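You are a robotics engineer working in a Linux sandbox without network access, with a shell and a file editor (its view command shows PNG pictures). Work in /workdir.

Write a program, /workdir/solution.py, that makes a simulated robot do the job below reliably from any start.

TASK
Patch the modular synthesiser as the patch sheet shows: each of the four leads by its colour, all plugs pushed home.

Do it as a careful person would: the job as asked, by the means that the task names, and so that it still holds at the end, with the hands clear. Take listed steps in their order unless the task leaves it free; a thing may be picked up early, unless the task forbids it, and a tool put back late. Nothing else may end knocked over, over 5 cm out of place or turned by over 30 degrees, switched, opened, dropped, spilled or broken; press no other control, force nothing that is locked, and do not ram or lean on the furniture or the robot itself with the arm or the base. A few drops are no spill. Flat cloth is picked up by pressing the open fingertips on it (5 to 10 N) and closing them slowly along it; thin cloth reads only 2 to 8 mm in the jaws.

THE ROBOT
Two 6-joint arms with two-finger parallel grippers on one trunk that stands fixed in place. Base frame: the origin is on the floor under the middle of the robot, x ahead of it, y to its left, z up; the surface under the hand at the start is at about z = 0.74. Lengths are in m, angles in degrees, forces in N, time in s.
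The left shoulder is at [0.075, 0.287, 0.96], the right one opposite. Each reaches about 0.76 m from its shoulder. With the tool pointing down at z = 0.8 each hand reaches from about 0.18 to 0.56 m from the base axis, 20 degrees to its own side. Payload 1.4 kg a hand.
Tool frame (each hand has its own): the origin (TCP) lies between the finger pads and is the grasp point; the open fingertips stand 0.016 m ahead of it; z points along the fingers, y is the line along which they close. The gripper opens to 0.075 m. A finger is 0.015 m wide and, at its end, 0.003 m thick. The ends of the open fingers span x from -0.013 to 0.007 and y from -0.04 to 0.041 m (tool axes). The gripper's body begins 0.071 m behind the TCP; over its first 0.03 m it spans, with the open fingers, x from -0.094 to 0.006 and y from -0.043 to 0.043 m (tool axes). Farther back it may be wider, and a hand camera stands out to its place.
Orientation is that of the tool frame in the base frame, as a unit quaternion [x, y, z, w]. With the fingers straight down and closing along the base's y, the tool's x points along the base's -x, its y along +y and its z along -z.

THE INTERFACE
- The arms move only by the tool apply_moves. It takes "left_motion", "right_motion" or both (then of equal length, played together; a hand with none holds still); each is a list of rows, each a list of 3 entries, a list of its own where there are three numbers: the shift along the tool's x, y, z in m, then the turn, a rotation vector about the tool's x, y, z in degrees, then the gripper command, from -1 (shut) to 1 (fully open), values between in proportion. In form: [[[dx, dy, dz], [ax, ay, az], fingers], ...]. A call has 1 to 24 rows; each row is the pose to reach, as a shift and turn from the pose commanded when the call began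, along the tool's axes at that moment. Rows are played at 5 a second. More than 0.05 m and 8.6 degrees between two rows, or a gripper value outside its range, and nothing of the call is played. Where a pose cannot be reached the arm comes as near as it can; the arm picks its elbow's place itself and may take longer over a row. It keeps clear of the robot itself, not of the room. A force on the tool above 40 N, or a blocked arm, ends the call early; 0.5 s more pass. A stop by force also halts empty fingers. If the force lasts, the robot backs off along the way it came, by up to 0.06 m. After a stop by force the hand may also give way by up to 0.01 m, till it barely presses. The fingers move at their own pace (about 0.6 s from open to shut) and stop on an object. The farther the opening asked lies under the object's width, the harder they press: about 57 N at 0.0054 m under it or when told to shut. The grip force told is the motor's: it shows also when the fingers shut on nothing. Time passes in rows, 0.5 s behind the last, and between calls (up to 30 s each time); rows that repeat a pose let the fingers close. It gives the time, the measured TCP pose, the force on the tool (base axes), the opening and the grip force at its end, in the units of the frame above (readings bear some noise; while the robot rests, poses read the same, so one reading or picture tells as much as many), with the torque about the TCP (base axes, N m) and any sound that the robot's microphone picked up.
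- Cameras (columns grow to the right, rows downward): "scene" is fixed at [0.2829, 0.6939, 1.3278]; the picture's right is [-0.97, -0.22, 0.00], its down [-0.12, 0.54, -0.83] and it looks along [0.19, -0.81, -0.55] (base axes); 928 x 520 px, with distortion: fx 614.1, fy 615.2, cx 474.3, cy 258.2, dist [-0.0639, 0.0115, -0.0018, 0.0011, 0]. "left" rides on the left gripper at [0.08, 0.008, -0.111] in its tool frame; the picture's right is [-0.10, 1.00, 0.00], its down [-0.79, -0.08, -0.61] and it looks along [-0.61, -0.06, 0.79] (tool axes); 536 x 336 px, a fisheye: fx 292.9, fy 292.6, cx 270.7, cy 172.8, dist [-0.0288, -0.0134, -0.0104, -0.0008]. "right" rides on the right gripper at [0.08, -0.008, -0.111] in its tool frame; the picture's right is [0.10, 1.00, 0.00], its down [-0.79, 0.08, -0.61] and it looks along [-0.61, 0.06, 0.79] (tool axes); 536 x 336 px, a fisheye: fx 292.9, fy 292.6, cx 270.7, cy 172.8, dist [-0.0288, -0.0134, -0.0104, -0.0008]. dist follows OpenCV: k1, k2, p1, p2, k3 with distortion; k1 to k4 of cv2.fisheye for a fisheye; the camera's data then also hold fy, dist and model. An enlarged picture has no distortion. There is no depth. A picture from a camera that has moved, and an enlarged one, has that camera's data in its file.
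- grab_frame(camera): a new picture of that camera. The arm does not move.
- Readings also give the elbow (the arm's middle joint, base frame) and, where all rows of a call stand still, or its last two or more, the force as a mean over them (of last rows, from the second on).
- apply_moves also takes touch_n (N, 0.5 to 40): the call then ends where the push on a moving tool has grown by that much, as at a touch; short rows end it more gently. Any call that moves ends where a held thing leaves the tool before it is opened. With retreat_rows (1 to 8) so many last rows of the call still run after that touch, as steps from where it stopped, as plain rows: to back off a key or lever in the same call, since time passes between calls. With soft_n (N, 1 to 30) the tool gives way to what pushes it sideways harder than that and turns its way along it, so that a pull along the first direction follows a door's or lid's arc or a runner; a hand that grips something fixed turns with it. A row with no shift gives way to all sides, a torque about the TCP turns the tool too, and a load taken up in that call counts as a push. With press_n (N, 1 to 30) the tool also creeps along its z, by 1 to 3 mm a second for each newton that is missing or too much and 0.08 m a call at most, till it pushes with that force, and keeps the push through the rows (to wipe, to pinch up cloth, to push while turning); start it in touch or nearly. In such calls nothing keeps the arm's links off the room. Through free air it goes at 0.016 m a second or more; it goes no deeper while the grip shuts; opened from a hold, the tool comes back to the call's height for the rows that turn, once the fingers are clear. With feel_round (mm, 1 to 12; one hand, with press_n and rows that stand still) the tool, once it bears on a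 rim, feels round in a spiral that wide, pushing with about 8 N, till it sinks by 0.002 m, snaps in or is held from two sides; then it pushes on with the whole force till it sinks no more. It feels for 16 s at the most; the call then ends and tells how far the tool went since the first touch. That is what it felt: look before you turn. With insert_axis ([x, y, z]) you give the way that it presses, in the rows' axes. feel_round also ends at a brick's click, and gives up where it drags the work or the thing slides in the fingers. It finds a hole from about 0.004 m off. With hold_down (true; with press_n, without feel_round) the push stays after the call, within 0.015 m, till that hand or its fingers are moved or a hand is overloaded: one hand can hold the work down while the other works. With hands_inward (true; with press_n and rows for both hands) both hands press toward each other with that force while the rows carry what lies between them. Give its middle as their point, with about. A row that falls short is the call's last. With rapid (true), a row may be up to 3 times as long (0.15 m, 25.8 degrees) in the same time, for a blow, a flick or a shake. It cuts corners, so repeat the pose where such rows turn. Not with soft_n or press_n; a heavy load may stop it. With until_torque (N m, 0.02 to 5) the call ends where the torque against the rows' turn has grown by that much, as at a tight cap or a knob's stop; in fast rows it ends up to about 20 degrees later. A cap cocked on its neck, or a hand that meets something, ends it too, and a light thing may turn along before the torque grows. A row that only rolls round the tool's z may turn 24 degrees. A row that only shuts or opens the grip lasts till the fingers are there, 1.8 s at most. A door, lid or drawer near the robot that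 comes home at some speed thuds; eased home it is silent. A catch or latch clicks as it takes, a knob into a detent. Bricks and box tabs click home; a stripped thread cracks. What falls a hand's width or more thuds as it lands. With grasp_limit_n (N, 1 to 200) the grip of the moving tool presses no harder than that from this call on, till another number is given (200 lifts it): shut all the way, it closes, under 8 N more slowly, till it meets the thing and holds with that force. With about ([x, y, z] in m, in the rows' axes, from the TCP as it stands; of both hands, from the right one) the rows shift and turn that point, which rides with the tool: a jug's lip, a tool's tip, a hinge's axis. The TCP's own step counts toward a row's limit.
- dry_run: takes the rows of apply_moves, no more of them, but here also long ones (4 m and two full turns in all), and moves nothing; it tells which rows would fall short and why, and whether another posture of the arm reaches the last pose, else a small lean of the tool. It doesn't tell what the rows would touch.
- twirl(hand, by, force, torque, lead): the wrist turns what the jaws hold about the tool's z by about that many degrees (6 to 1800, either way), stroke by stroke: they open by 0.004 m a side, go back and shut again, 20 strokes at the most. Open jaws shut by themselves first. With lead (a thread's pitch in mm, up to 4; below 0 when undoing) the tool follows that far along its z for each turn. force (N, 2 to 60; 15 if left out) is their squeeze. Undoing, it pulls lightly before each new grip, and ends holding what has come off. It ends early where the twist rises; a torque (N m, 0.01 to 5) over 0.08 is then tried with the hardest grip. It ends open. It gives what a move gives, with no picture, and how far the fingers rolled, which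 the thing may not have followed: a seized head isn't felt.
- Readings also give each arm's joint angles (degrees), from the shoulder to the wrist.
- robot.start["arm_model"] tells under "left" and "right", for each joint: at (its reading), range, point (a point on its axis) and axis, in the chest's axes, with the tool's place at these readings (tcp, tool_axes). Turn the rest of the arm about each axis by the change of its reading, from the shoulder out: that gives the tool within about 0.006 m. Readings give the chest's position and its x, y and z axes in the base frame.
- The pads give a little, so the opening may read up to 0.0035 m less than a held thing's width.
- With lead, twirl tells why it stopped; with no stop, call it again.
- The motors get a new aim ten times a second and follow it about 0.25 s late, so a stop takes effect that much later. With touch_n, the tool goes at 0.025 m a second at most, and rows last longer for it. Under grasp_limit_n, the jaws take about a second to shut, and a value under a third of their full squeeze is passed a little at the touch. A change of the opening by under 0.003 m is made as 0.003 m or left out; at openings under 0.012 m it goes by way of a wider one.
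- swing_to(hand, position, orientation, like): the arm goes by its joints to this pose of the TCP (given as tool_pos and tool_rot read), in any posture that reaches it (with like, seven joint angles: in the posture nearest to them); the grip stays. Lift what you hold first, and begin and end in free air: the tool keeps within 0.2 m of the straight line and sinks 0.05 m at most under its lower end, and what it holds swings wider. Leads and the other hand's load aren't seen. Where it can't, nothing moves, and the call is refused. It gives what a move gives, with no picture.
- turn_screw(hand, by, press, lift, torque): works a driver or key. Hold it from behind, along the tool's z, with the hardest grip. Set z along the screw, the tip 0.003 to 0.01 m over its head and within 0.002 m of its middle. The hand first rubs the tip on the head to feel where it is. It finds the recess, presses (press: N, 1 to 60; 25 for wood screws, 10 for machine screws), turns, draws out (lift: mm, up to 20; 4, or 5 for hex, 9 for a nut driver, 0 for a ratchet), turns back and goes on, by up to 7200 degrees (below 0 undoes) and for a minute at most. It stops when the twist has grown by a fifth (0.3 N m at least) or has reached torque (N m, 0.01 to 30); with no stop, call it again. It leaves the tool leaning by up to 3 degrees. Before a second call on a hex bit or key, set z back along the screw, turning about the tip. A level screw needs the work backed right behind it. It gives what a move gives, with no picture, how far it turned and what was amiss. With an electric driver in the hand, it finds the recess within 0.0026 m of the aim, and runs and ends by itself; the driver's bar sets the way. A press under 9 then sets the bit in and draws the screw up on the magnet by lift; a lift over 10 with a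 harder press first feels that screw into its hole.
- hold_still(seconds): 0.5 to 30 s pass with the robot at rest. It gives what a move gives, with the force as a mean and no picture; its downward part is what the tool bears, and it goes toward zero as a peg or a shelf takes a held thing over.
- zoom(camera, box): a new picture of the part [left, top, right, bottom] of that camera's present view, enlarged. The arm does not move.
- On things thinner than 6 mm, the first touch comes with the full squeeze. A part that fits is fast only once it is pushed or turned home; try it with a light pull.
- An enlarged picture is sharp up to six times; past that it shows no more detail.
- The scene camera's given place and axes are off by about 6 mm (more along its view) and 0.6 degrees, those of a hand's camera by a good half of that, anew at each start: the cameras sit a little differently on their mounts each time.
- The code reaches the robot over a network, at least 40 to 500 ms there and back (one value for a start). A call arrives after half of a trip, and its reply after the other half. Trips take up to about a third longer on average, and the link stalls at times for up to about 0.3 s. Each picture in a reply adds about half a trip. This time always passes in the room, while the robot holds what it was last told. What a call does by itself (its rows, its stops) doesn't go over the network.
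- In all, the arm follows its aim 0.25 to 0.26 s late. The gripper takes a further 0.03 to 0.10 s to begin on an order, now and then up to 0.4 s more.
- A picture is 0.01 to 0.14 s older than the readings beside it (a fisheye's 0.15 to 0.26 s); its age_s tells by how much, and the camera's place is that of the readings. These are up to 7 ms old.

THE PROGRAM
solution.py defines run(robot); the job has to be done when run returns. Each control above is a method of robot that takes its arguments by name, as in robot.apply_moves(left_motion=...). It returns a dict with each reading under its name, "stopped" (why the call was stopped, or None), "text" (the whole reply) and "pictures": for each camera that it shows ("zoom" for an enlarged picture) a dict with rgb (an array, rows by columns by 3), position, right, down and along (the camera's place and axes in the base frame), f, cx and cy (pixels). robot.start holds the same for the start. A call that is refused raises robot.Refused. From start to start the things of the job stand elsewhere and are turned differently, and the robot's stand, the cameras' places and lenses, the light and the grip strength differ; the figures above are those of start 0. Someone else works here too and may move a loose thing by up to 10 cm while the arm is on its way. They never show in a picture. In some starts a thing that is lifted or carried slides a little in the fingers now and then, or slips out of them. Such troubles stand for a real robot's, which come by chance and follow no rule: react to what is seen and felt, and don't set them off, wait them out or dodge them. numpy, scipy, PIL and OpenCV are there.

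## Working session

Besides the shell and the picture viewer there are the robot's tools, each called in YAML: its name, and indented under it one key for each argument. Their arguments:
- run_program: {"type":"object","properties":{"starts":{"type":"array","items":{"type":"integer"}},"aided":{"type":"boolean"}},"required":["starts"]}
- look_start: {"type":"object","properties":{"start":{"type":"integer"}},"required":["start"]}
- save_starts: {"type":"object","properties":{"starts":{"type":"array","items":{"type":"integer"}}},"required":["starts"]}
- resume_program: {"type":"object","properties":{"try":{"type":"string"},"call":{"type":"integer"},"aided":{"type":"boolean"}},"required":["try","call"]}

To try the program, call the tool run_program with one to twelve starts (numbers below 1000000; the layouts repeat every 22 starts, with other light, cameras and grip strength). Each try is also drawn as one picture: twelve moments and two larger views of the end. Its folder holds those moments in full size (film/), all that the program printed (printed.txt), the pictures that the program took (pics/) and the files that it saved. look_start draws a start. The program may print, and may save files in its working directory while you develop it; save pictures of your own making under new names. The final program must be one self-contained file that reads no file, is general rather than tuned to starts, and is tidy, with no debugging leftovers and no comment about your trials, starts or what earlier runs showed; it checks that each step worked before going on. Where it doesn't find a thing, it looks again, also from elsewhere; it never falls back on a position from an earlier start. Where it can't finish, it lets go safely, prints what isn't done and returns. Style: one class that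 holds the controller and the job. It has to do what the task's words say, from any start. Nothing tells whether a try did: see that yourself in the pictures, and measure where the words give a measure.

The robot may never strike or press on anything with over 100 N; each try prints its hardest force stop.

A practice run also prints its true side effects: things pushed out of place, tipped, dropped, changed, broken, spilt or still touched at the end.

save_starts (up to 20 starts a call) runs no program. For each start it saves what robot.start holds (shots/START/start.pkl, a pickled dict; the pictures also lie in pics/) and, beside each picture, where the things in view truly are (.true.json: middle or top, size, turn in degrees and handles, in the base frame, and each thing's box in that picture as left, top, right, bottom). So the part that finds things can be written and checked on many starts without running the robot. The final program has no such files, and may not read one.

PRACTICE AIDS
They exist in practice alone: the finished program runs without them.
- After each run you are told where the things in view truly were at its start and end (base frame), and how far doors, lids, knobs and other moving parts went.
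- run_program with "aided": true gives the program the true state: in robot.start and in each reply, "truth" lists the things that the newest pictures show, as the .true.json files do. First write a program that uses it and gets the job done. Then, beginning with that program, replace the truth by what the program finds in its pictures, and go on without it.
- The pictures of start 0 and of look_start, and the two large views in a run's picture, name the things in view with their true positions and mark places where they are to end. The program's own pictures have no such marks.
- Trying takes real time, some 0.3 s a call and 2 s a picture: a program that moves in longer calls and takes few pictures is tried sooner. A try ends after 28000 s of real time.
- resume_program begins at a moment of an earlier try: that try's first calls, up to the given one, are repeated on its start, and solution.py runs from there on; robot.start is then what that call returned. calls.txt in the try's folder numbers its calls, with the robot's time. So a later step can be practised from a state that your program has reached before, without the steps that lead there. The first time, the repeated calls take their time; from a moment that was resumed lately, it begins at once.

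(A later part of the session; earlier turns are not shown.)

```bash
cd /workdir && cat src/c_plugs.py
```

```text
# ---------------------------------------------------------------- the fingers

def finger_edges(width):
    """Points on the outline of the two fingertips as their camera sees them, the directions out of it and across both."""
    outer = [[0.005, 0.00333 + 0.178 * (FINGERTIP - z), z, 0, 1, 0.178, 1, 0, 0] for z in np.linspace(0.001, 0.015, 20)]
    inner = [[x, 0, FINGERTIP, 0, -1, 0, 0, 0, 1] for x in np.linspace(-0.005, 0.004, 16)]
    end = [[0.006, y, FINGERTIP + 0.0003, 0, 0, 1, 1, 0, 0] for y in np.linspace(0.0012, 0.002, 4)]
    one = np.array(outer + inner + end) + np.eye(9)[1] * width / 2
    return np.split(np.vstack([one, one * np.tile([1, -1, 1], 3)]), 3, axis=1)


def fit_fingers(view, width):
    """The tool's pose in its camera's frame, from the open fingertips; None if they don't stand out."""
    points, outward, across = finger_edges(width)
    grey = cv2.GaussianBlur(view.rgb.mean(2), (0, 0), 1.5)
    shifts = grid(*[np.arange(-0.012, 0.0121, 0.0005)] * 2, [-0.006, -0.003, 0, 0.003, 0.006])
    inside, outside = (sample(grey, project(view, placed(view.tool, points + gap * outward) + shifts[:, None]))[0][..., 0]
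                       for gap in (-0.0007, 0.0007))
    best = shifts[np.argmax(np.clip((outside - inside) / (outside + inside + 10), -0.1, 0.15).sum(1))]

    def outline(trial):
        return placed(trial, points), (outward @ trial[:3, :3].T, across @ trial[:3, :3].T)

    def find_edges(pixels, normals, reach):
        return falling_edges(-np.log(grey + 10), pixels, normals, reach, 0.06)

    pose, seen = fit_outline(view, shifted(view.tool, best), outline, find_edges, (6, 4, 3, 2), [0.01] * 3 + [0.015] * 3)
    return pose if seen.mean() > 0.7 else None


def fit_profile(view, tool):
    """A shut hand's pose in the frame of a camera that sees it from the side, and the pixels that its fingers cover."""
    corners = np.array([[0.0062, 1, -0.02], [0.0062, 1, FINGERTIP], [-0.0052, 1, FINGERTIP], [-0.04, 1, -0.02]])
    corners[:, 1] = 0.0065 * np.sign(inv(tool)[1, 3])
    points = np.linspace(corners[:-1], corners[1:], 22, axis=1)[:, 3:-3].reshape(-1, 3)
    outward = np.repeat(unit(np.cross([0, 1, 0], np.diff(corners, axis=0))), 16, 0)
    dark = -np.log(cv2.GaussianBlur(view.rgb.max(2), (0, 0), 1.5) + 10)
    shifts = grid(np.arange(-0.012, 0.0121, 0.0005), [0], np.arange(-0.012, 0.0121, 0.0005))
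    inside, outside = (sample(dark, project(view, placed(tool, points + gap * outward + shifts[:, None])))[0][..., 0]
                       for gap in (-0.0007, 0.0007))
    guess = tool @ frame(shifts[np.argmax(np.clip(inside - outside, -0.2, 0.4).sum(1))])

    def outline(trial):
        return placed(trial, points), (outward @ trial[:3, :3].T, trial[:3, 1])

    def find_edges(pixels, normals, reach):
        return falling_edges(dark, pixels, normals, reach, 0.06)

    tool, seen = fit_outline(view, guess, outline, find_edges, (6, 4, 3), [0.005, 0.0005, 0.005, 0.001, 0.01, 0.001])
    cover = cv2.fillConvexPoly(np.zeros(dark.shape, np.uint8), project(view, placed(tool, corners)).astype(np.int32), 1)
    return tool if seen.mean() > 0.6 else guess, cv2.dilate(cover, np.ones((9, 9))).astype(np.float32)


# ---------------------------------------------------------------- the plugs

def tint_of(rgb, colour):
    """About 1 where a picture has a lead's colour, and under a half elsewhere."""
    red, green, blue = np.moveaxis((rgb + 3) / (rgb.sum(-1, keepdims=True) + 9), -1, 0)
    if colour == "red":
        return (red - green - 0.03) / 0.34
    if colour == "yellow":
        return (np.minimum(red, green) - blue - 0.09) / 0.2
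    if colour == "green":
        return (green - np.maximum(red + 0.075, blue)) / 0.19
    return (blue - green) / 0.28


def tinted_share(view, points, colour):
    """The share of some points in the camera's frame at which the picture has a lead's colour."""
    return (tint_of(sample(view.rgb, project(view, points))[0], colour) > 0.6).mean()


def falling_edges(field, pixels, normals, reach, least):
    """How far along each normal a field falls most steeply; nan where it hardly falls."""
    half = int(np.ceil(reach))
    span = np.arange(-half - 2, half + 3.0)
    lines = pixels[:, None] + span[:, None] * normals[:, None]
    profile, inside = sample(field, np.stack([lines + k * normals[:, None, ::-1] * [1, -1] for k in (-1, 0, 1)]))
    profile = profile.mean(0)[..., 0]
    fall = profile[:, :-2] - profile[:, 2:]
    best = np.argmax(fall[:, 1:-1], 1) + 1
    before, at, after = (fall[np.arange(len(best)), best + k] for k in (-1, 0, 1))
    gaps = span[best + 1] + 0.5 * (after - before) / np.maximum(2 * at - before - after, 1e-6)
    return np.where(inside.all((0, 2)) & (at > least) & (at >= np.maximum(before, after)), gaps, np.nan)


def on_plane(view, pixels, plane):
    """Where the rays through these pixels meet a frame's x-y plane, in that frame."""
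    eye = inv(plane) @ view.pose
    rays = np.c_[(pixels - view.centre) / view.f, np.ones(len(pixels))] @ eye[:3, :3].T
    return eye[:3, 3] + eye[2, 3] / np.maximum(-rays[:, 2:], 1e-3) * rays


def plug_outline(pose):
    """A plug's coloured outline as a camera at the origin sees it. The pose's x runs from the barrel's face to the cable."""
    axis, face = pose[:3, 0], pose[:3, 3]
    toward = unit((face @ axis) * axis - face)
    sideways = np.cross(axis, toward)
    along, radius, slope = np.tile(PLUG_SIDES, (2, 1)).T[..., None]
    cosine = np.clip((slope * (face @ axis + along) + radius) / -(face @ toward), -0.95, 0.95)
    radial = cosine * toward + np.sqrt(1 - cosine ** 2) * np.repeat([1, -1], len(PLUG_SIDES))[:, None] * sideways
    normals = unit(radial + slope * axis)
    points = face + along * axis + radius * radial
    rim_along, rim_radius, rim_side, rim_way = np.vstack([PLUG_RIMS, PLUG_RIMS * [1, 1, -1, 1]]).T[..., None]
    near = np.sign(rim_way * (face @ axis + rim_along))
    rim_radial = rim_side / rim_radius * sideways + near * np.sqrt(1 - (rim_side / rim_radius) ** 2) * toward
    return (np.vstack([points, face + rim_along * axis + rim_radius * rim_radial]),
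            (np.vstack([normals, rim_way * axis]), np.vstack([points, rim_radial])))


def fit_plug(view, tint, pose, spread, cover=np.zeros((1, 1))):
    """A plug's exact pose in the camera's frame from a near one, and the share of its outline that confirms it."""
    def tints(stretch, slides):
        points = grid(np.linspace(*stretch, 8), [-0.002, 0, 0.002], [0]) + np.multiply.outer(slides, [[1, 0, 0]])
        return np.clip(sample(tint, project(view, placed(pose, points)))[0], 0, 0.7).mean((1, 2))

    slides = np.linspace(-2.5, 2.5, 41) * spread[0]
    pose = pose @ frame([slides[np.argmax(tints((0.001, 0.005), slides) - tints((-0.008, -0.001), slides) - 2 * np.abs(slides))], 0, 0])
    field = tint * view.rgb.sum(2)
    level = np.median(sample(field, project(view, placed(pose, grid(np.linspace(0.003, 0.023, 9), [0], [0]))))[0])

    def find_edges(pixels, normals, reach):
        gaps = falling_edges(field, pixels, normals, reach, 0.08 * max(level, 40))
        return np.where(sample(cover, pixels + normals * np.nan_to_num(gaps)[:, None])[0][:, 0] > 0.5, np.nan, gaps)

    reaches = np.maximum(np.array([0.003, 0.0015, 0.0008, 0.0005]) * view.f / pose[2, 3], 3)
    pose, seen = fit_outline(view, pose, plug_outline, find_edges, reaches, spread)
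    pin = sample(tint, project(view, placed(pose, grid(np.linspace(-0.012, -0.005, 8), [0], [0]))))[0]
    in_sight = np.sum(sample(cover, project(view, plug_outline(pose)[0]))[0] < 0.5)
    return pose, seen.sum() / max(in_sight, 24) * ((pin > 0.5).mean() < 0.8)


def fit_held_plug(view, colour, tool, held):
    """A plug's pose in the frame of a tool that is seen from the side; None unless it is near to the one expected."""
    tool, cover = fit_profile(view, tool)
    tint = tint_of(view.rgb, colour)
    for leans in ((0,), (-0.25, 0.25)):
        pose, share = max((fit_plug(view, tint, tool @ nudged(held, [0, 0, deeper, 0, lean, 0], middle_of(held)),
                                    [0.004, 1e-4, 0.003, 1e-4, 0.15, 1e-3], cover)
                           for lean, deeper in product(leans, (0, 0.0035, -0.0035))), key=lambda fit: fit[1])
        if share > 0.55:
            return inv(tool) @ pose
    return None


def plugs_about(view, colour, plane, extent, headings, lifts, least):
    """The poses of the plugs of a colour that lie about in a plane and show this share of their outline.

    They are sought within an extent of the plane's origin, at these headings in it and lifted so far toward the camera.
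    """
    seen_plane = inv(view.pose) @ plane
    glint = int(0.003 * view.f / (inv(seen_plane)[2, 3] + 0.04)) | 1
    tint = cv2.morphologyEx(tint_of(view.rgb, colour), cv2.MORPH_CLOSE, np.ones((glint, glint)))
    marked = np.clip(2 * tint - 0.5, 0, 1) * view.clear
    cells = on_plane(view, np.argwhere(marked > 0.5)[:, ::-1], plane)
    cells = np.unique(np.round(cells[(np.abs(cells[:, :2]) < extent).all(1)] / 0.002), axis=0) * 0.002

    def marks(points):
        return sample(marked, project(view, placed(seen_plane, points)))[0][..., 0]

    cells = cells[marks(cells[:, None] + grid(*[[-0.0025, 0, 0.0025]] * 2, [0])).mean(1) > 0.75][:2000]
    parts = [(grid(np.linspace(-0.011, 0.011, 6), [-0.0033, 0, 0.0033], [0]), 1.0),
             (grid(np.linspace(-0.010, 0.010, 4), [-0.0085, 0.0085], [0]), -0.6),
             (grid([-0.016, -0.02], [-0.003, 0, 0.003], [0]), -0.5),
             (grid([0.016, 0.02, 0.024], [0], [0]), 0.3),
             (grid([0.017, 0.021], [-0.0055, 0.0055], [0]), -0.3)]
    scores = np.array([sum(weight * marks(cells[:, None] + placed(flat_frame(0, heading), points)).mean(1)
                           for points, weight in parts) for heading in headings])
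    plugs = []
    while scores.size and scores.max() > 0.9:
        heading, cell = np.unravel_index(np.argmax(scores), scores.shape)
        scores[:, norm(cells - cells[cell], axis=1) < 0.011] = 0
        guess = seen_plane @ flat_frame(cells[cell], headings[heading]) @ frame([-BARREL_LENGTH / 2, 0, 0])
        fits = [fit_plug(view, tint, shifted(guess, lift * unit(-guess[:3, 3])), [0.003, 0.01, np.ptp(lifts) / 4, 1e-4, 0.15, 0.3])
                for lift in lifts]
        pose, share = max(fits, key=lambda fit: min(fit[1], 0.85))
        whole = sample(view.clear, project(view, placed(pose, [[-0.003, 0, 0], [0.034, 0, 0]])))[0].min() > 0.5
        pose = view.pose @ pose
        if share > least and whole and all(norm(middle_of(pose) - middle_of(other)) > 0.008 for other in plugs):
            plugs.append(pose)
    return plugs


def lying_plugs(view, colour, least):
    table = frame([0.38, 0, TABLE_Z + BARREL_RADIUS])
    return plugs_about(view, colour, table, [0.25, 0.6], np.arange(0, 360, 10), (0, 0.006, -0.006, 0.012, 0.018), least)


def hanging_plug(view, colour, near, reach):
    """The pose of a plug that hangs within some reach of a likely pose; None if none shows there."""
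    axis = near[:3, 0]
    sideways = unit(np.cross(view.pose[:3, 3] - near[:3, 3], axis))
    facing = frame(middle_of(near), np.transpose([axis, sideways, np.cross(axis, sideways)]))
    for lean, nearer in grid([0, 0.6, -0.6], reach * np.array([0, 0.3, -0.3, 0.6, -0.6])):
        plane = shifted(facing @ frame(0, turn([0, lean, 0])), nearer * unit(view.pose[:3, 3] - facing[:3, 3]))
        plugs = plugs_about(view, colour, plane, reach, np.arange(-100, 101, 10), (0, 0.012, -0.012), 0.62)
        if plugs:
            return min(plugs, key=lambda plug: norm(middle_of(plug) - middle_of(near)))
    return None


def cable_over(views, colour, plug):
    """Points on the cable over a hanging plug: those where two views show its colour and none shows another."""
    points = middle_of(plug) + grid(*[np.arange(-0.1, 0.1, 0.003)] * 2, np.arange(0.05, 0.18, 0.005))
    votes = np.zeros(len(points))
    for view in views:
        pixels = project(view, placed(inv(view.pose), points))
        tinted = sample(cv2.dilate(tint_of(view.rgb, colour), np.ones((7, 7))), pixels)[0][:, 0] > 0.55
        votes += np.where(tinted, 1, -9) * (sample(view.clear, pixels)[0][:, 0] > 0.5)
    return points[votes >= 2]


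def triangulated(sightings):
    """A plug's pose from views and the poses that they make out, each poor along its line of sight, and how far they disagree."""
    eyes = np.array([view.pose[:3, 3] for view, _ in sightings])
    ends = []
    for along in (0, BARREL_LENGTH):
        points = np.array([placed(plug, [along, 0, 0]) for _, plug in sightings])
        weights = np.array([np.eye(3) - 0.99 * np.outer(ray, ray) for ray in unit(points - eyes)])
        ends.append(np.linalg.solve(weights.sum(0), np.einsum("nij,nj->i", weights, points)))
    axis = unit(ends[1] - ends[0])
    sideways = unit(np.cross(axis, [1, 0, 0]))
    pose = frame(np.mean(ends, 0) - axis * BARREL_LENGTH / 2, np.transpose([axis, sideways, np.cross(axis, sideways)]))
    return pose, norm(np.einsum("nij,nj->ni", weights, points - ends[1]), axis=1).max()


def middle_of(plug):
    return placed(plug, [BARREL_LENGTH / 2, 0, 0])


def clutter_map(views, colour):
    """For each cell of the table map: 0 where the views show bare table or this lead, up to 1 where something else lies."""
    cells = grid(*(np.arange(count) * MAP_CELL for count in MAP_SHAPE), [0]) + MAP_CORNER
    seen, bare, taken = np.zeros((3, len(cells)), bool)
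    for view in views:
        pixels = project(view, placed(inv(view.pose), cells))
        shown = sample(view.clear, pixels)[0][:, 0] > 0.5
        rgb = sample(cv2.GaussianBlur(view.rgb, (0, 0), 2), pixels)[0]
        middle = shown & (np.abs(cells[:, :2] - [0.33, 0]) < [0.07, 0.2]).all(1)
        if middle.sum() < 100:
            continue
        ratio = np.log((rgb + 5) / (np.median(rgb[middle], 0) + 5))
        leads = {name: sample(cv2.dilate(tint_of(view.rgb, name), np.ones((7, 7))), pixels)[0][:, 0] > 0.55 for name in COLOURS}
        bare |= shown & (leads.pop(colour) | (np.ptp(ratio, axis=1) < 0.13) & (np.abs(ratio.mean(1)) < 0.6))
        taken |= shown & np.any(list(leads.values()), 0)
        seen |= shown
    other = ndimage.binary_opening((seen & ~bare).reshape(MAP_SHAPE), np.ones((3, 3)))
    return np.maximum(other | taken.reshape(MAP_SHAPE), 0.2 * ~seen.reshape(MAP_SHAPE))


def map_cells(points):
    return tuple(np.clip(np.rint((points - MAP_CORNER)[:, :2] / MAP_CELL).astype(int), 0, np.array(MAP_SHAPE) - 1).T)


def clutter_about(clutter, plug):
    """How much lies where tilted fingers go down on a plug at this pose."""
    room = grid(np.arange(-0.028, 0.09, MAP_CELL), np.arange(-0.028, 0.03, MAP_CELL), [0])
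    weights = np.where(room[:, 0] < 0.05, 1, 0.3) * np.where(np.abs(room[:, 1]) < 0.021, 1, 0.3)
    return weights @ clutter[map_cells(placed(plug, room))]


def plug_area(plug):
    """Points all over a plug and the first stretch of its cable."""
    return placed(plug, grid(np.arange(-PIN_LENGTH, 0.05, 0.001), [-0.004, 0, 0.004], [0]))


def entries_of(sightings, colour):
    """Where along the synthesiser's front a lead runs in under it, from the middle outward."""
    places = np.arange(-0.1455, 0.146, 0.001)
    line = grid([-0.07], places, [TABLE_Z + 0.002 - PANEL_Z])
    tints = [sample(tint_of(view.rgb, colour) * view.clear, project(view, placed(pose, line)))[0][:, 0] for view, pose in sightings]
    stretches, count = ndimage.label(ndimage.binary_dilation(np.max(tints, 0) > 0.5, iterations=2))
    return sorted((places[stretches == index + 1].mean() for index in range(count)), key=abs)
```

```bash
cd /workdir && cat src/d_arms.py
```

```text
# ---------------------------------------------------------------- the arms

def tool_pose(position, yaw, pitch, roll=0):
    """A tool pose. With no yaw and pitch the fingers point down; a pitch above 0 points them away from the robot."""
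    return frame(position, Rotation.from_euler("ZYX", [yaw, -pitch, roll], degrees=True).as_matrix() * [-1, 1, -1])


def tool_angles(pose):
    return Rotation.from_matrix(pose[:3, :3] * [-1, 1, -1]).as_euler("ZYX", degrees=True) * [1, -1, 1]


def tool_numbers(pose):
    """A tool's position and its turn from pointing down, which can be blended without taking the wrist through its stop."""
    return np.r_[pose[:3, 3], turn_vector(pose[:3, :3] * [-1, 1, -1])]


def way_between(first, last, count):
    """So many evenly spaced tool poses after the first, up to the last."""
    return [frame(row[:3], turn(row[3:]) * [-1, 1, -1]) for row in np.linspace(tool_numbers(first), tool_numbers(last), count + 1)[1:]]


def rows_between(first, last, pace):
    step = tool_numbers(last) - tool_numbers(first)
    return int(max(norm(step[:3]) / pace, np.degrees(norm(step[3:])) / 7)) + 1


def in_rows(starts, paths, pace):
    """The hands' paths from their starts, cut in step into rows that the robot takes."""
    ways = {hand: [starts[hand]] for hand in paths}
    for goals in zip(*paths.values()):
        count = max(rows_between(way[-1], goal, pace) for way, goal in zip(ways.values(), goals))
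        for way, goal in zip(ways.values(), goals):
            way += way_between(way[-1], goal, count)
    return {hand: way[1:] for hand, way in ways.items()}


def arm_chain(model, chest):
    """An arm's moving joints in the base frame."""
    used = norm(model["axis"], axis=1) > 0.5
    tool = frame(model["tcp"], Rotation.from_matrix(np.transpose(model["tool_axes"])).as_matrix())
    return SimpleNamespace(used=used, at=np.radians(model["at"])[used], limits=np.radians(model["range"])[used].T, tool=chest @ tool,
                           points=placed(chest, model["point"])[used], axes=unit(np.array(model["axis"])[used]) @ chest[:3, :3].T)


def forward(arm, angles):
    """The tool's pose at these joint angles, and how it moves with each of them."""
    pose, points, axes = np.eye(4), [], []
    for point, axis, angle in zip(arm.points, arm.axes, angles - arm.at):
        points.append(placed(pose, point))
        axes.append(pose[:3, :3] @ axis)
        rotation = turn(axis * angle)
        pose = pose @ frame(point - rotation @ point, rotation)
    pose = pose @ arm.tool
    return pose, np.hstack([np.cross(axes, pose[:3, 3] - points), axes]).T


def solve(arm, goal):
    """The joint angles that put the tool at a pose, whatever their limits."""
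    angles = arm.at
    for _ in range(25):
        pose, slopes = forward(arm, angles)
        miss = offset(goal, pose, pose[:3, 3])
        if norm(miss) < 1e-5:
            break
        step = slopes.T @ np.linalg.solve(slopes @ slopes.T + 1e-5 * np.eye(6), miss)
        angles = angles + step * min(1, 0.5 / np.abs(step).max())
    return angles


def joint_change(arm, angles, change):
    """How the tool is carried when the joints turn on from these angles."""
    return forward(arm, angles + change)[0] @ inv(forward(arm, angles)[0])


def within_limits(arm, angles):
    return (angles > arm.limits[0] + 0.03).all() and (angles < arm.limits[1] - 0.03).all()


def eased(arm, pose):
    """The pose, with the fingers tilted away from the robot as far as the wrist's stop demands."""
    for _ in range(20):
        angles = solve(arm, pose)
        if angles[3] < arm.limits[1, 3] - 0.03:
            break
        pose = nudged(pose, np.r_[0, 0, 0, -0.035 * forward(arm, angles)[1][3:, 3]], pose[:3, 3])
    return pose


def hand_points(arm, angles):
    """Points that outline a hand: fingers, body, camera, and the wrist with its motor."""
    pose, slopes = forward(arm, angles)
    fingers = np.linspace(grid([-0.007, 0.006], [-0.02, 0.02], [FINGERTIP]), grid([-0.094, 0.006], [-0.04, 0.04], [-0.07]), 7)
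    hand = np.vstack([fingers.reshape(-1, 3), grid([-0.094, -0.044, 0.006], [-0.055, 0, 0.055], [-0.075, -0.11]),
                      grid([0.066, 0.094], [-0.022, 0.022], [-0.1, -0.13]), grid([-0.075, -0.013], [-0.02, 0.02], [-0.16, -0.2])])
    across, along = slopes[3:, 3:5].T
    motor = [0.031 * (np.cos(angle) * across + np.sin(angle) * np.cross(along, across)) - distance * along
             for angle, distance in grid(np.radians(np.arange(0, 360, 30)), [0.05, 0.072, 0.093])]
    return np.vstack([placed(pose, hand), placed(pose, [-0.044, 0, -0.166]) + motor])


def gap_between(points, others):
    """How far apart two sets of points are at least, where a plane parts them; 0 where none does."""
    ways = unit(grid(*[[-1, -0.4, 0, 0.4, 1]] * 3))
    return ((points @ ways.T).min(0) - (others @ ways.T).max(0)).max()


def pinch_pose(plug, yaw, pitch, along):
    """The tool pose whose fingertips rest on the table either side of a lying plug, so far along its barrel."""
    place = placed(plug, [along, 0, 0])
    place[2] = ground_of(plug) + 0.0063 * abs(np.sin(np.radians(pitch)))
    return tool_pose(place, (yaw + 180) % 360 - 180, pitch) @ frame([0, 0, -FINGERTIP])


def ground_of(plug):
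    """The height of the lowest point of a lying plug's barrel."""
    return placed(plug, [[0, 0, 0], [BARREL_LENGTH, 0, 0]])[:, 2].min() - BARREL_RADIUS


def fingertip_height(tool):
    return placed(tool, [[0.006, 0, FINGERTIP], [-0.0065, 0, FINGERTIP]])[:, 2].min()


def centred(plug):
    """The pose in the tool's frame that a plug takes when the fingers shut on it."""
    axis, side = unit(plug[:3, 0] * [1, 0, 1]), np.array([0, 1, 0])
    return frame(middle_of(plug) * [1, 0, 1] - axis * BARREL_LENGTH / 2, np.transpose([axis, side, np.cross(axis, side)]))


def catching_pose(plug, yaw, lean):
    """The tool pose that comes at a hanging plug with this heading and holds it for plugging, at this lean to the fingers' ends."""
    axis = plug[:3, 0]
    ahead = unit(np.cross(flat_frame(0, yaw)[:3, 1], axis))
    place = placed(plug, [GRIP_PLACE, 0, 0]) + GRIP_DEPTH * ahead
    level = frame(place, np.transpose([ahead, np.cross(axis, ahead), axis]))
    return level @ tool_pose(0, 0, 90 - lean) @ frame([0, 0, -FINGERTIP])


def backed(tool, distance):
    """A tool pose, drawn back along its camera's line of sight to the fingertips."""
    return tool @ frame(distance * np.array([0.53, 0, -0.85]))


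def clearance(tool, points):
    """How far the nearest of some points stays from the sloping backs of the fingers, up to 0.02 m."""
    x, y, z = placed(inv(tool), points).T
    return np.min(np.maximum(0.7 * (z - FINGERTIP - x - 0.0052), np.abs(y) - 0.055), initial=0.02)


def grip_of(held):
    """How a plug sits in the tool: how far along its barrel and beyond its axis the fingertips are, and its lean to their ends."""
    along, _, short = placed(inv(held), [0, 0, FINGERTIP])
    return along, -short, np.degrees(np.arctan2(-held[2, 0], -held[0, 0]))


def sits_right(held):
    """Whether a plug at this pose in the tool's frame can be plugged in."""
    along, depth, lean = grip_of(held)
    return abs(along - GRIP_PLACE) < 0.0055 and abs(depth - GRIP_DEPTH) < 0.0052 and -12 < lean - GRIP_LEAN < 20


def far_end(plug):
    """Where about the other plug hangs when a lead is held by this one."""
    way = plug[:3, 0]
    return frame(middle_of(plug) + 0.07 * unit(way * [1, 1, 0]) - [0, 0, 0.268 - 0.055 * way[2]], turn([0, -np.pi / 2, 0]))


def raised(pose, height):
    return shifted(pose, [0, 0, height])
```

```bash
cd /workdir && sed -n 1,400p src/e_job.py
```

```text
# ---------------------------------------------------------------- the job

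class Patcher:
    """Patches the synthesiser. Each hand takes one end of a lead off the table, and they plug in by turns.

    Poses are true poses in the base frame; only commands and readings are in the arms' own, slightly wrong terms.
    A step that fails raises RuntimeError.
    """

    def __init__(self, robot):
        self.robot = robot
        self.reading = start = robot.start
        chest = frame(start["chest position"], Rotation.from_matrix(np.transpose(start["chest axes"])).as_matrix())
        self.arms = {hand: arm_chain(start["arm_model"][hand], chest) for hand in SIDES}
        self.command = {hand: self.read_pose(hand) for hand in SIDES}
        self.opening = {hand: FULL_WIDTH for hand in SIDES}
        self.joint_error = {hand: np.zeros(6) for hand in SIDES}
        self.told_mount = {hand: inv(camera_pose(start["pictures"][hand])) @ self.read_pose(hand) for hand in SIDES}
        self.mount = dict(self.told_mount)
        self.lens = {hand: [start["pictures"][hand][name] for name in ("f", "cx", "cy")] for hand in SIDES}
        self.trail = {}
        self.held = {}
        self.overreach = {hand: 0.0035 for hand in SIDES}
        self.panel = None
        self.patch = {}
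        self.seated = {}
        self.proud = set()
        self.hooks = {}
        self.colour = None
        self.snapped = False
        self.slipped = False

    # ------------------------------------------------------------ moving

    def read_pose(self, hand):
        return frame(self.reading[hand + "_tool_pos"], Rotation.from_quat(self.reading[hand + "_tool_rot"]).as_matrix())

    def angles(self, hand):
        return np.radians(self.reading[hand + "_joint angles"])[self.arms[hand].used]

    def correction(self, hand):
        return joint_change(self.arms[hand], self.angles(hand), self.joint_error[hand])

    def pose(self, hand):
        return self.correction(hand) @ self.read_pose(hand)

    def as_command(self, hand, pose, force=(0, 0, 0)):
        """The command that brings the tool to a pose and has its fingertips press with a force there."""
        angles = solve(self.arms[hand], pose)
        slopes = forward(self.arms[hand], angles)[1]
        torques = slopes.T @ np.r_[force, np.cross(FINGERTIP * pose[:3, 2], force)]
        return joint_change(self.arms[hand], angles, torques / STIFFNESS - self.joint_error[hand]) @ pose

    def reaches(self, hand, pose):
        """Whether the hand can take this pose, clear of the synthesiser, its plugs and the robot's bench."""
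        arm = self.arms[hand]
        angles = solve(arm, pose)
        if norm(forward(arm, angles)[0] - pose) > 1e-3 or not within_limits(arm, angles - self.joint_error[hand]):
            return False
        points = hand_points(arm, angles)
        on_bench = (points[:, 0] < BENCH_EDGE + 0.01) & (points[:, 2] < BENCH_TOP + 0.01)
        x, y, z = placed(inv(self.panel), points).T
        on_synth = (np.abs(y) < 0.174) & (np.abs(x) < 0.079) & (z < np.where(x < 0, 0.009, 0.024))
        on_plugs = [(np.hypot(x - jack[0], y - jack[1]) < 0.028) & (z < 0.055) for jack in self.seated.values()]
        return not (on_bench.any() or on_synth.any() or np.any(on_plugs))

    def rows(self, hand, commands):
        grip = 2 * self.opening[hand] / FULL_WIDTH - 1
        return [[step[:3, 3].tolist(), np.degrees(turn_vector(step[:3, :3])).tolist(), grip]
                for step in inv(self.command[hand]) @ np.array(commands)]

    def allows(self, paths):
        """Whether the hands can take these poses together, clear of each other and of the robot's body."""
        outlines = [[hand_points(arm, solve(arm, pose)) for pose in paths.get(hand, [self.pose(hand)])] for hand, arm in self.arms.items()]
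        if min(map(gap_between, *np.broadcast_arrays(*outlines))) < 0.005:
            return False
        motions = {hand + "_motion": self.rows(hand, [eased(self.arms[hand], self.as_command(hand, pose)) for pose in path])
                   for hand, path in paths.items()}
        return "fall short" not in self.robot.dry_run(**motions)["text"]

    def play(self, commands, rests=1, pace=0.035, **options):
        """Send the hands through their lists of commands, in step, and see that no plug was lost on the way."""
        ways = in_rows(self.command, commands, pace)
        ways = {hand: [eased(self.arms[hand], row) for row in way + way[-1:] * rests] for hand, way in ways.items()}
        ways = in_rows(self.command, ways, 0.04)
        while any(ways.values()):
            motions = {hand + "_motion": self.rows(hand, way[:24]) for hand, way in ways.items()}
            self.reading = self.robot.apply_moves(**motions, **options)
            self.snapped |= "snap" in self.reading["text"]
            cut_short = self.reading["stopped"] or "out of reach" in self.reading["text"]
            for hand, way in ways.items():
                self.command[hand] = self.read_pose(hand) if cut_short else way[:24][-1]
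                del way[:len(way) if cut_short else 24]
        for hand in list(self.held):
            if self.reading[hand + "_width"] < 0.006:
                del self.held[hand]
                self.slipped = True
                raise RuntimeError(f"the plug slipped out of the {hand} hand")

    def send(self, paths, pace=0.035, **options):
        """Lead the hands through their lists of poses, as far as they get."""
        self.play({hand: [self.as_command(hand, pose) for pose in path] for hand, path in paths.items()}, pace=pace, **options)

    def move(self, paths, pace=0.035):
        """Lead the hands through their lists of poses, and see that they arrive."""
        for limit in (0.008, 0.02):
            self.send(paths, pace)
            paths = {hand: path[-1:] for hand, path in paths.items() if norm(self.pose(hand)[:3, 3] - path[-1][:3, 3]) > limit}
            if not paths:
                return
            self.command.update({hand: self.read_pose(hand) for hand in paths})
        raise RuntimeError(f"the {min(paths)} hand did not get where it was sent")

    def adjust(self, hand, goal):
        """Make a short move from where the hand has got to in free air, which also takes out what it trails."""
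        self.trail[hand] = inv(self.read_pose(hand)) @ self.command[hand]
        self.bear(hand, [goal], 0)

    def bear(self, hand, goals, force, **options):
        """Go on from an adjusting move through these poses, bearing down with a force."""
        self.play({hand: [self.as_command(hand, goal, [0, 0, -force]) @ self.trail[hand] for goal in goals]}, pace=0.008, **options)

    def touch_down(self, hand, pose):
        """Lower the fingertips to a pose on the table, and on till the table bears them."""
        self.adjust(hand, raised(pose, -0.004))
        for depth in (0.004, 0.008):
            if self.pose(hand)[2, 3] > pose[2, 3] - depth + 0.002:
                return
            self.bear(hand, [raised(pose, -depth - 0.004)], 0)

    def grip(self, hand, opening):
        self.opening[hand] = opening
        self.play({hand: [self.command[hand]]}, rests=1 if opening else 3)
        return self.reading[hand + "_width"]

    def station(self, hand, x, y, z, yaw, pitch):
        """A pose given for the left hand, or its mirror image for the right."""
        return tool_pose([x, SIDES[hand] * y, z], SIDES[hand] * yaw, pitch)

    def park(self, hand, *away_from):
        """Take a free hand up and out to its side, clear of where the other one is and is to work."""
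        if hand not in self.held:
            self.opening[hand] = FULL_WIDTH
            inner = max(SIDES[hand] * y for y in (self.pose(OTHER[hand])[1, 3], *away_from))
            self.move({hand: [self.station(hand, 0.31, np.clip(inner + 0.27, 0.24, 0.5), 0.97, 0, -3)]})

    def free_hands(self):
        return [hand for hand in SIDES if hand not in self.held]

    # ------------------------------------------------------------ looking

    def look(self, hand, box):
        picture = self.robot.zoom(camera=hand, box=box)["pictures"]["zoom"]
        view = SimpleNamespace(rgb=picture["rgb"].astype(np.float32), f=picture["f"], centre=np.array([picture["cx"], picture["cy"]]),
                               pose=self.pose(hand) @ inv(self.mount[hand]), tool=self.mount[hand],
                               read=camera_pose(picture) @ self.told_mount[hand])
        view.clear = hand_mask(view, self.reading[hand + "_width"])
        return view

    def track_panel(self, view):
        """The panel's pose in a view's camera frame, sought about where it was; None if it isn't there."""
        guess = inv(view.pose) @ levelled(self.panel)
        fits = []
        for shift in grid([0], [0, -0.005, 0.005], [0, -0.004, 0.004, -0.008, 0.008]):
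            fits.append(fit_panel(view, guess @ frame(shift), True, (12, 8, 5, 3, 2)))
            if fits[-1][1] >= 5:
                break
        pose, rings, _ = max(fits, key=lambda fit: fit[2])
        if rings >= 3:
            return pose
        return match_panel(view, scattered(guess, [0.004, 0.02, 0.03], 1500, np.random.default_rng(0)), True)

    def find_panel(self):
        """Search the table for the synthesiser with the free hands. Gives the views that show it, each with its pose."""
        guesses = np.array([flat_frame([x, y, PANEL_Z], heading) for x, y, heading in
                            grid(np.arange(0.4, 0.68, 0.012), np.arange(-0.3, 0.31, 0.012), np.arange(-24, 25, 8))])
        for station in ((0.39, 0.12, 1.0, -10, 25), (0.4, 0.18, 0.98, -5, 35), (0.34, 0.1, 1.03, -20, 20)):
            self.move({hand: [self.station(hand, *station)] for hand in self.free_hands()})
            views = [self.look(hand, WIDE_BOX) for hand in self.free_hands()]
            poses = [match_panel(view, inv(view.pose) @ guesses, True) for view in views]
            sightings = [(view, pose) for view, pose in zip(views, poses) if pose is not None]
            for view, pose in sightings:
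                self.panel = levelled(view.pose @ pose)
                return sightings
        raise RuntimeError("the synthesiser is not to be seen")

    def calibrate_cameras(self):
        """Find where each hand's camera sits, from the fingertips that it sees."""
        wanting = list(SIDES)
        for station in ((0.3, 0.16, 0.97, 0, -10), (0.3, 0.1, 0.92, 0, -10), (0.33, 0.2, 0.92, 10, -15), (0.38, 0.2, 1.03, 0, 60)):
            self.move({hand: [self.station(hand, *station)] for hand in SIDES})
            for hand in list(wanting):
                mount = fit_fingers(self.look(hand, FINGER_BOX), self.reading[hand + "_width"])
                if mount is not None:
                    self.mount[hand] = mount
                    wanting.remove(hand)
            if not wanting:
                return
        raise RuntimeError("a camera does not show its fingertips")

    def calibrate_arms(self):
        """Find how far each joint stands from its reading, by looking at the panel from several postures."""
        for _ in range(3):
            self.find_panel()
            sightings = []
            for station in ((-0.2, 0.1, 0.17, -10, 8), (-0.1, 0.09, 0.12, -15, 25), (-0.075, 0.085, 0.07, -20, 52), (-0.15, 0.1, 0.17, -5, 42)):
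                self.move({hand: [self.panel @ self.station(hand, *station)] for hand in SIDES})
                for hand in SIDES:
                    view = self.look(hand, WIDE_BOX)
                    pose = self.track_panel(view)
                    if pose is not None:
                        sightings.append((hand, self.angles(hand), view.read, pose))
            if all(sum(sighting[0] == hand for sighting in sightings) >= 3 for hand in SIDES) and self.explain(sightings):
                return
        raise RuntimeError("the views of the panel do not agree")

    def explain(self, sightings):
        """Take the joint errors, camera tilts and panel pose that explain the sightings, if any do."""
        spread = np.r_[np.tile([0.035] * 6 + [0.008] * 3, 2), 0.03, 0.03, 0.1]

        def unpack(values):
            *arms, (x, y, heading) = np.split(values * spread, [9, 18])
            tips = {hand: placed(mount, [0, 0, FINGERTIP]) for hand, mount in self.mount.items()}
            return ({hand: arm[:6] for hand, arm in zip(SIDES, arms)},
                    {hand: nudged(self.mount[hand], np.r_[0, 0, 0, arm[6:]], tips[hand]) for hand, arm in zip(SIDES, arms)},
                    nudged(self.panel, [x, y, 0, 0, 0, heading], self.panel[:3, 3]))

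        def misses(values):
            errors, mounts, panel = unpack(values)
            seen = [joint_change(self.arms[hand], angles, errors[hand]) @ read @ inv(mounts[hand]) @ pose
                    for hand, angles, read, pose in sightings]
            return np.r_[np.ravel([offset(pose, panel, panel[:3, 3]) / np.repeat([0.0007, 0.004], 3) for pose in seen]), values]

        fit = least_squares(misses, np.zeros(len(spread)), loss="soft_l1", f_scale=2)
        if np.abs(fit.fun).mean() > 2:
            return False
        self.joint_error, self.mount, self.panel = unpack(fit.x)
        return True

    def read_patch(self):
        """Read off the sheet which two jacks each lead joins."""
        tilt = frame(0, turn([0, -np.radians(60), 0]))
        guesses = np.array([flat_frame(self.panel[:3, 3] + [x, y, z], heading) @ tilt for x, y, z, heading in
                            grid([0.07, 0.11, 0.15, 0.19], np.arange(-0.2, 0.21, 0.012), np.arange(0.06, 0.21, 0.012), [-15, 0, 15])])
        for station in ((-0.14, 0.09, 0.23, -10, 58), (-0.15, 0.14, 0.2, -15, 66), (-0.17, 0.09, 0.25, 0, 52)):
            self.move({hand: [self.panel @ self.station(hand, *station)] for hand in SIDES})
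            for hand in SIDES:
                view = self.look(hand, WIDE_BOX)
                drawing = match_panel(view, inv(view.pose) @ guesses, False, 2.0)
                patch = drawing is not None and read_sheet(view, drawing)
                if patch:
                    self.patch = {colour: dict(zip(SIDES, sorted((JACKS[name] for name in names), key=lambda jack: -jack[1])))
                                  for colour, names in patch.items()}
                    return
        raise RuntimeError("the patch sheet could not be read")

    def survey(self):
        """Look over the table with the free hands for a lead's loose plugs. Gives them and the views."""
        views, plugs = [], []
        taken = [placed(self.panel, jack + [0, 0, BARREL_LENGTH / 2]) for (lead, _), jack in self.seated.items() if lead == self.colour]
        for station in ((0.33, 0.12, 1.0, 0, -2), (0.38, 0.2, 0.97, 0, 8), (0.33, 0.3, 0.98, 0, -2), (0.38, 0.09, 0.96, -10, 12),
                            (0.43, 0.28, 0.97, 0, 25), (0.29, 0.1, 0.93, 0, -12)):
            self.send({hand: [self.station(hand, *station)] for hand in SIDES})
            for hand in SIDES:
                views.append(self.look(hand, WIDE_BOX))
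                eye = views[-1].pose[:3, 3]
                for plug in lying_plugs(views[-1], self.colour, 0.74):
                    ray = middle_of(plug) - eye
                    plug = shifted(plug, ray * (TABLE_Z - ground_of(plug)) / ray[2])
                    if all(norm(middle_of(plug) - middle_of(other)) > 0.016 for other in plugs) \
                            and all(norm(unit(middle_of(plug) - eye) - unit(place - eye)) > 0.05 for place in taken):
                        plugs.append(plug)
            if len(plugs + taken) >= 2:
                break
        if not plugs:
            raise RuntimeError(f"a {self.colour} plug is not to be seen on the table")
        return plugs, views

    def plug_near(self, hand, plug, box, otherwise=None):
        """A fresh look at a plug that lies under the hand."""
        plugs = [other for other in lying_plugs(self.look(hand, box), self.colour, 0.62) if norm(middle_of(other) - middle_of(plug)) < 0.035]
        return min(plugs, key=lambda other: norm(middle_of(other) - middle_of(plug)), default=otherwise)

    def inspect(self, hand, doubt):
        """Measure how the plug sits between the fingers, given the doubt about its depth. False if it doesn't show."""
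        view = self.look(hand, PLUG_BOX)
        pose, share = fit_plug(view, tint_of(view.rgb, self.colour), view.tool @ self.held[hand], [0.004, 0.0006, doubt, 1e-4, 0.006, 0.03])
        if share > 0.3:
            self.held[hand] = inv(view.tool) @ pose
        return share > 0.3

    # ------------------------------------------------------------ taking a lead off the table

    def first_grasp(self, hand, grasps):
        """The first of these grasps that the hand can go down on; None if there is none."""
        for grasp in grasps:
            if self.reaches(hand, grasp) and self.reaches(hand, raised(grasp, 0.03)) \
                    and self.allows({hand: [raised(grasp, 0.07), raised(grasp, 0.035), shifted(grasp, [0, -SIDES[hand] * 0.003, 0])]}):
                return grasp
        return None

    def plugging_grasp(self, hand, plug):
        """The tilted grasp from which a lying plug can be stood in a jack."""
        if abs(heading_of(plug)) > 65:
            return None
        return self.first_grasp(hand, [pinch_pose(plug, heading_of(plug), PICK_PITCH, GRIP_PLACE)])

    def carrying_grasp(self, hand, plug):
        """An upright grasp of a lying plug. Where room is short, the fingers may swing the plug round as they shut."""
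        return self.first_grasp(hand, (pinch_pose(plug, heading_of(plug) + flip + SIDES[hand] * twist, pitch, BARREL_LENGTH / 2)
                                       for flip, twist, pitch in grid([0, 180], [0, 15, 30], [0, -12, 12, -24, 24, 36])))

    def best_grasp(self, hand, plug):
        grasp = self.plugging_grasp(hand, plug)
        return self.carrying_grasp(hand, plug) if grasp is None else grasp

    def pick(self, hand, plug, grasp_of):
        """Go down on a lying plug and grip it. False, with the hand raised, if it isn't there or doesn't come right."""
        self.opening[hand] = 0.06
        grasp = grasp_of(hand, plug)
        if grasp is None:
            return False
        self.move({hand: [shifted(grasp, [0, SIDES[hand] * 0.02, 0.11]), raised(grasp, 0.04)]})
        plug = self.plug_near(hand, plug, PANEL_BOX)
        grasp = None if plug is None else grasp_of(hand, plug)
        if grasp is not None:
            self.opening[hand] = 0.034
            self.adjust(hand, raised(grasp, 0.016))
            plug = self.plug_near(hand, plug, PLUG_BOX, plug)
            grasp = grasp_of(hand, plug)
        if grasp is None:
            self.move({hand: [raised(self.pose(hand), 0.04)]})
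            return False
        self.opening[hand] = PICK_WIDTH + 0.025 * abs(plug[:3, 0] @ grasp[:3, 1])
        self.adjust(hand, raised(grasp, 0.012))
        return self.shut_on_table(hand, plug, grasp, exactly=grasp_of == self.plugging_grasp)

    def shut_on(self, hand, plug):
        """Grip the plug that is between the fingers. False, with the fingers open again, if they did not get it."""
        if 0.008 < self.grip(hand, 0) < 0.0115:
            self.held[hand] = centred(inv(self.pose(hand)) @ plug)
            self.inspect(hand, 0.005)
            return True
        self.grip(hand, PICK_WIDTH)
        return False

    def shut_on_table(self, hand, plug, grasp, exactly=True):
        """Go down on a lying plug and grip it. False, with the hand raised, if it doesn't come right."""
        self.touch_down(hand, grasp)
        if self.shut_on(hand, raised(plug, fingertip_height(self.pose(hand)) - ground_of(plug))):
            if not exactly or sits_right(self.held[hand]):
                return True
            del self.held[hand]
        self.leave_plug(hand)
        return False

    def leave_plug(self, hand):
        self.grip(hand, PICK_WIDTH)
        self.move({hand: [raised(self.pose(hand), 0.05)]})

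    def home_spot(self, hand):
        """Where a hand best takes up the loose end of a lead whose other end is plugged in."""
        x, y, _ = placed(self.panel, self.seated[self.colour, OTHER[hand]])
        return x - 0.21, SIDES[hand] * y + 0.05

    def free_spots(self, hand, clutter):
        """The best places to lay a plug for this hand's tilted grasp."""
        changes = grid(np.arange(-0.03, 0.135, 0.01), np.arange(-0.08, 0.125, 0.02), [-15, 0, 15])
        spots = [flat_frame([x, SIDES[hand] * y, TABLE_Z + BARREL_RADIUS], SIDES[hand] * heading)
                 for x, y, heading in changes + [*self.home_spot(hand), 15]]
        costs = [0.5 * clutter_about(clutter, spot) for spot in spots] + ((changes / [0.04, 0.07, 20]) ** 2).sum(1)
        fit = (spots[index] for index in np.argsort(costs)
               if all(self.reaches(hand, raised(pinch_pose(spots[index], heading_of(spots[index]), PICK_PITCH, along), height))
                      for along, height in ((0, 0), (0.018, 0), (0.018, 0.03))))
        return list(islice(fit, 12))

    def resting_pose(self, hand, taker, clutter):
        """The tool pose that lays the held plug on a spot for the taker, turned as near to its heading as the wrist allows."""
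        here = self.pose(hand)
        plug = here @ self.held[hand]
        yaw, pitch, _ = tool_angles(here)
        pitch += np.degrees(np.arcsin(plug[2, 0])) * np.sign(self.held[hand][0, 0])
        spots = self.free_spots(taker, clutter)
        for short, ahead, spot, lean in product((0, 35, 70, 105, 140), (0, 0.03), spots, (0, 8, 16, 24)):
            swing = heading_of(spot) - SIDES[taker] * short - heading_of(plug)
            tool = tool_pose(0, (yaw + swing + 180) % 360 - 180, max(pitch - lean, PICK_PITCH))
            tool = shifted(tool, middle_of(spot) + [ahead, 0, 0] - middle_of(tool @ self.held[hand]))
            tool = raised(tool, TABLE_Z - min(ground_of(tool @ self.held[hand]), fingertip_height(tool)))
            if self.reaches(hand, tool) and self.reaches(hand, raised(tool, 0.04)):
                return tool
        raise RuntimeError("there is no room to lay a plug")

    def set_down(self, hand, tool):
        """Carry the held plug till it rests on the table at a pose of the tool, and give its place. The other end goes along."""
        here = self.pose(hand)
        path = [raised(here, 0.035), raised(tool, 0.035), raised(tool, 0.012)]
        if here[0, 3] > tool[0, 3] + 0.07:
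            path.insert(1, tool_pose([tool[0, 3] + 0.04, here[1, 3], tool[2, 3] + 0.035], tool_angles(here)[0], tool_angles(tool)[1]))
```

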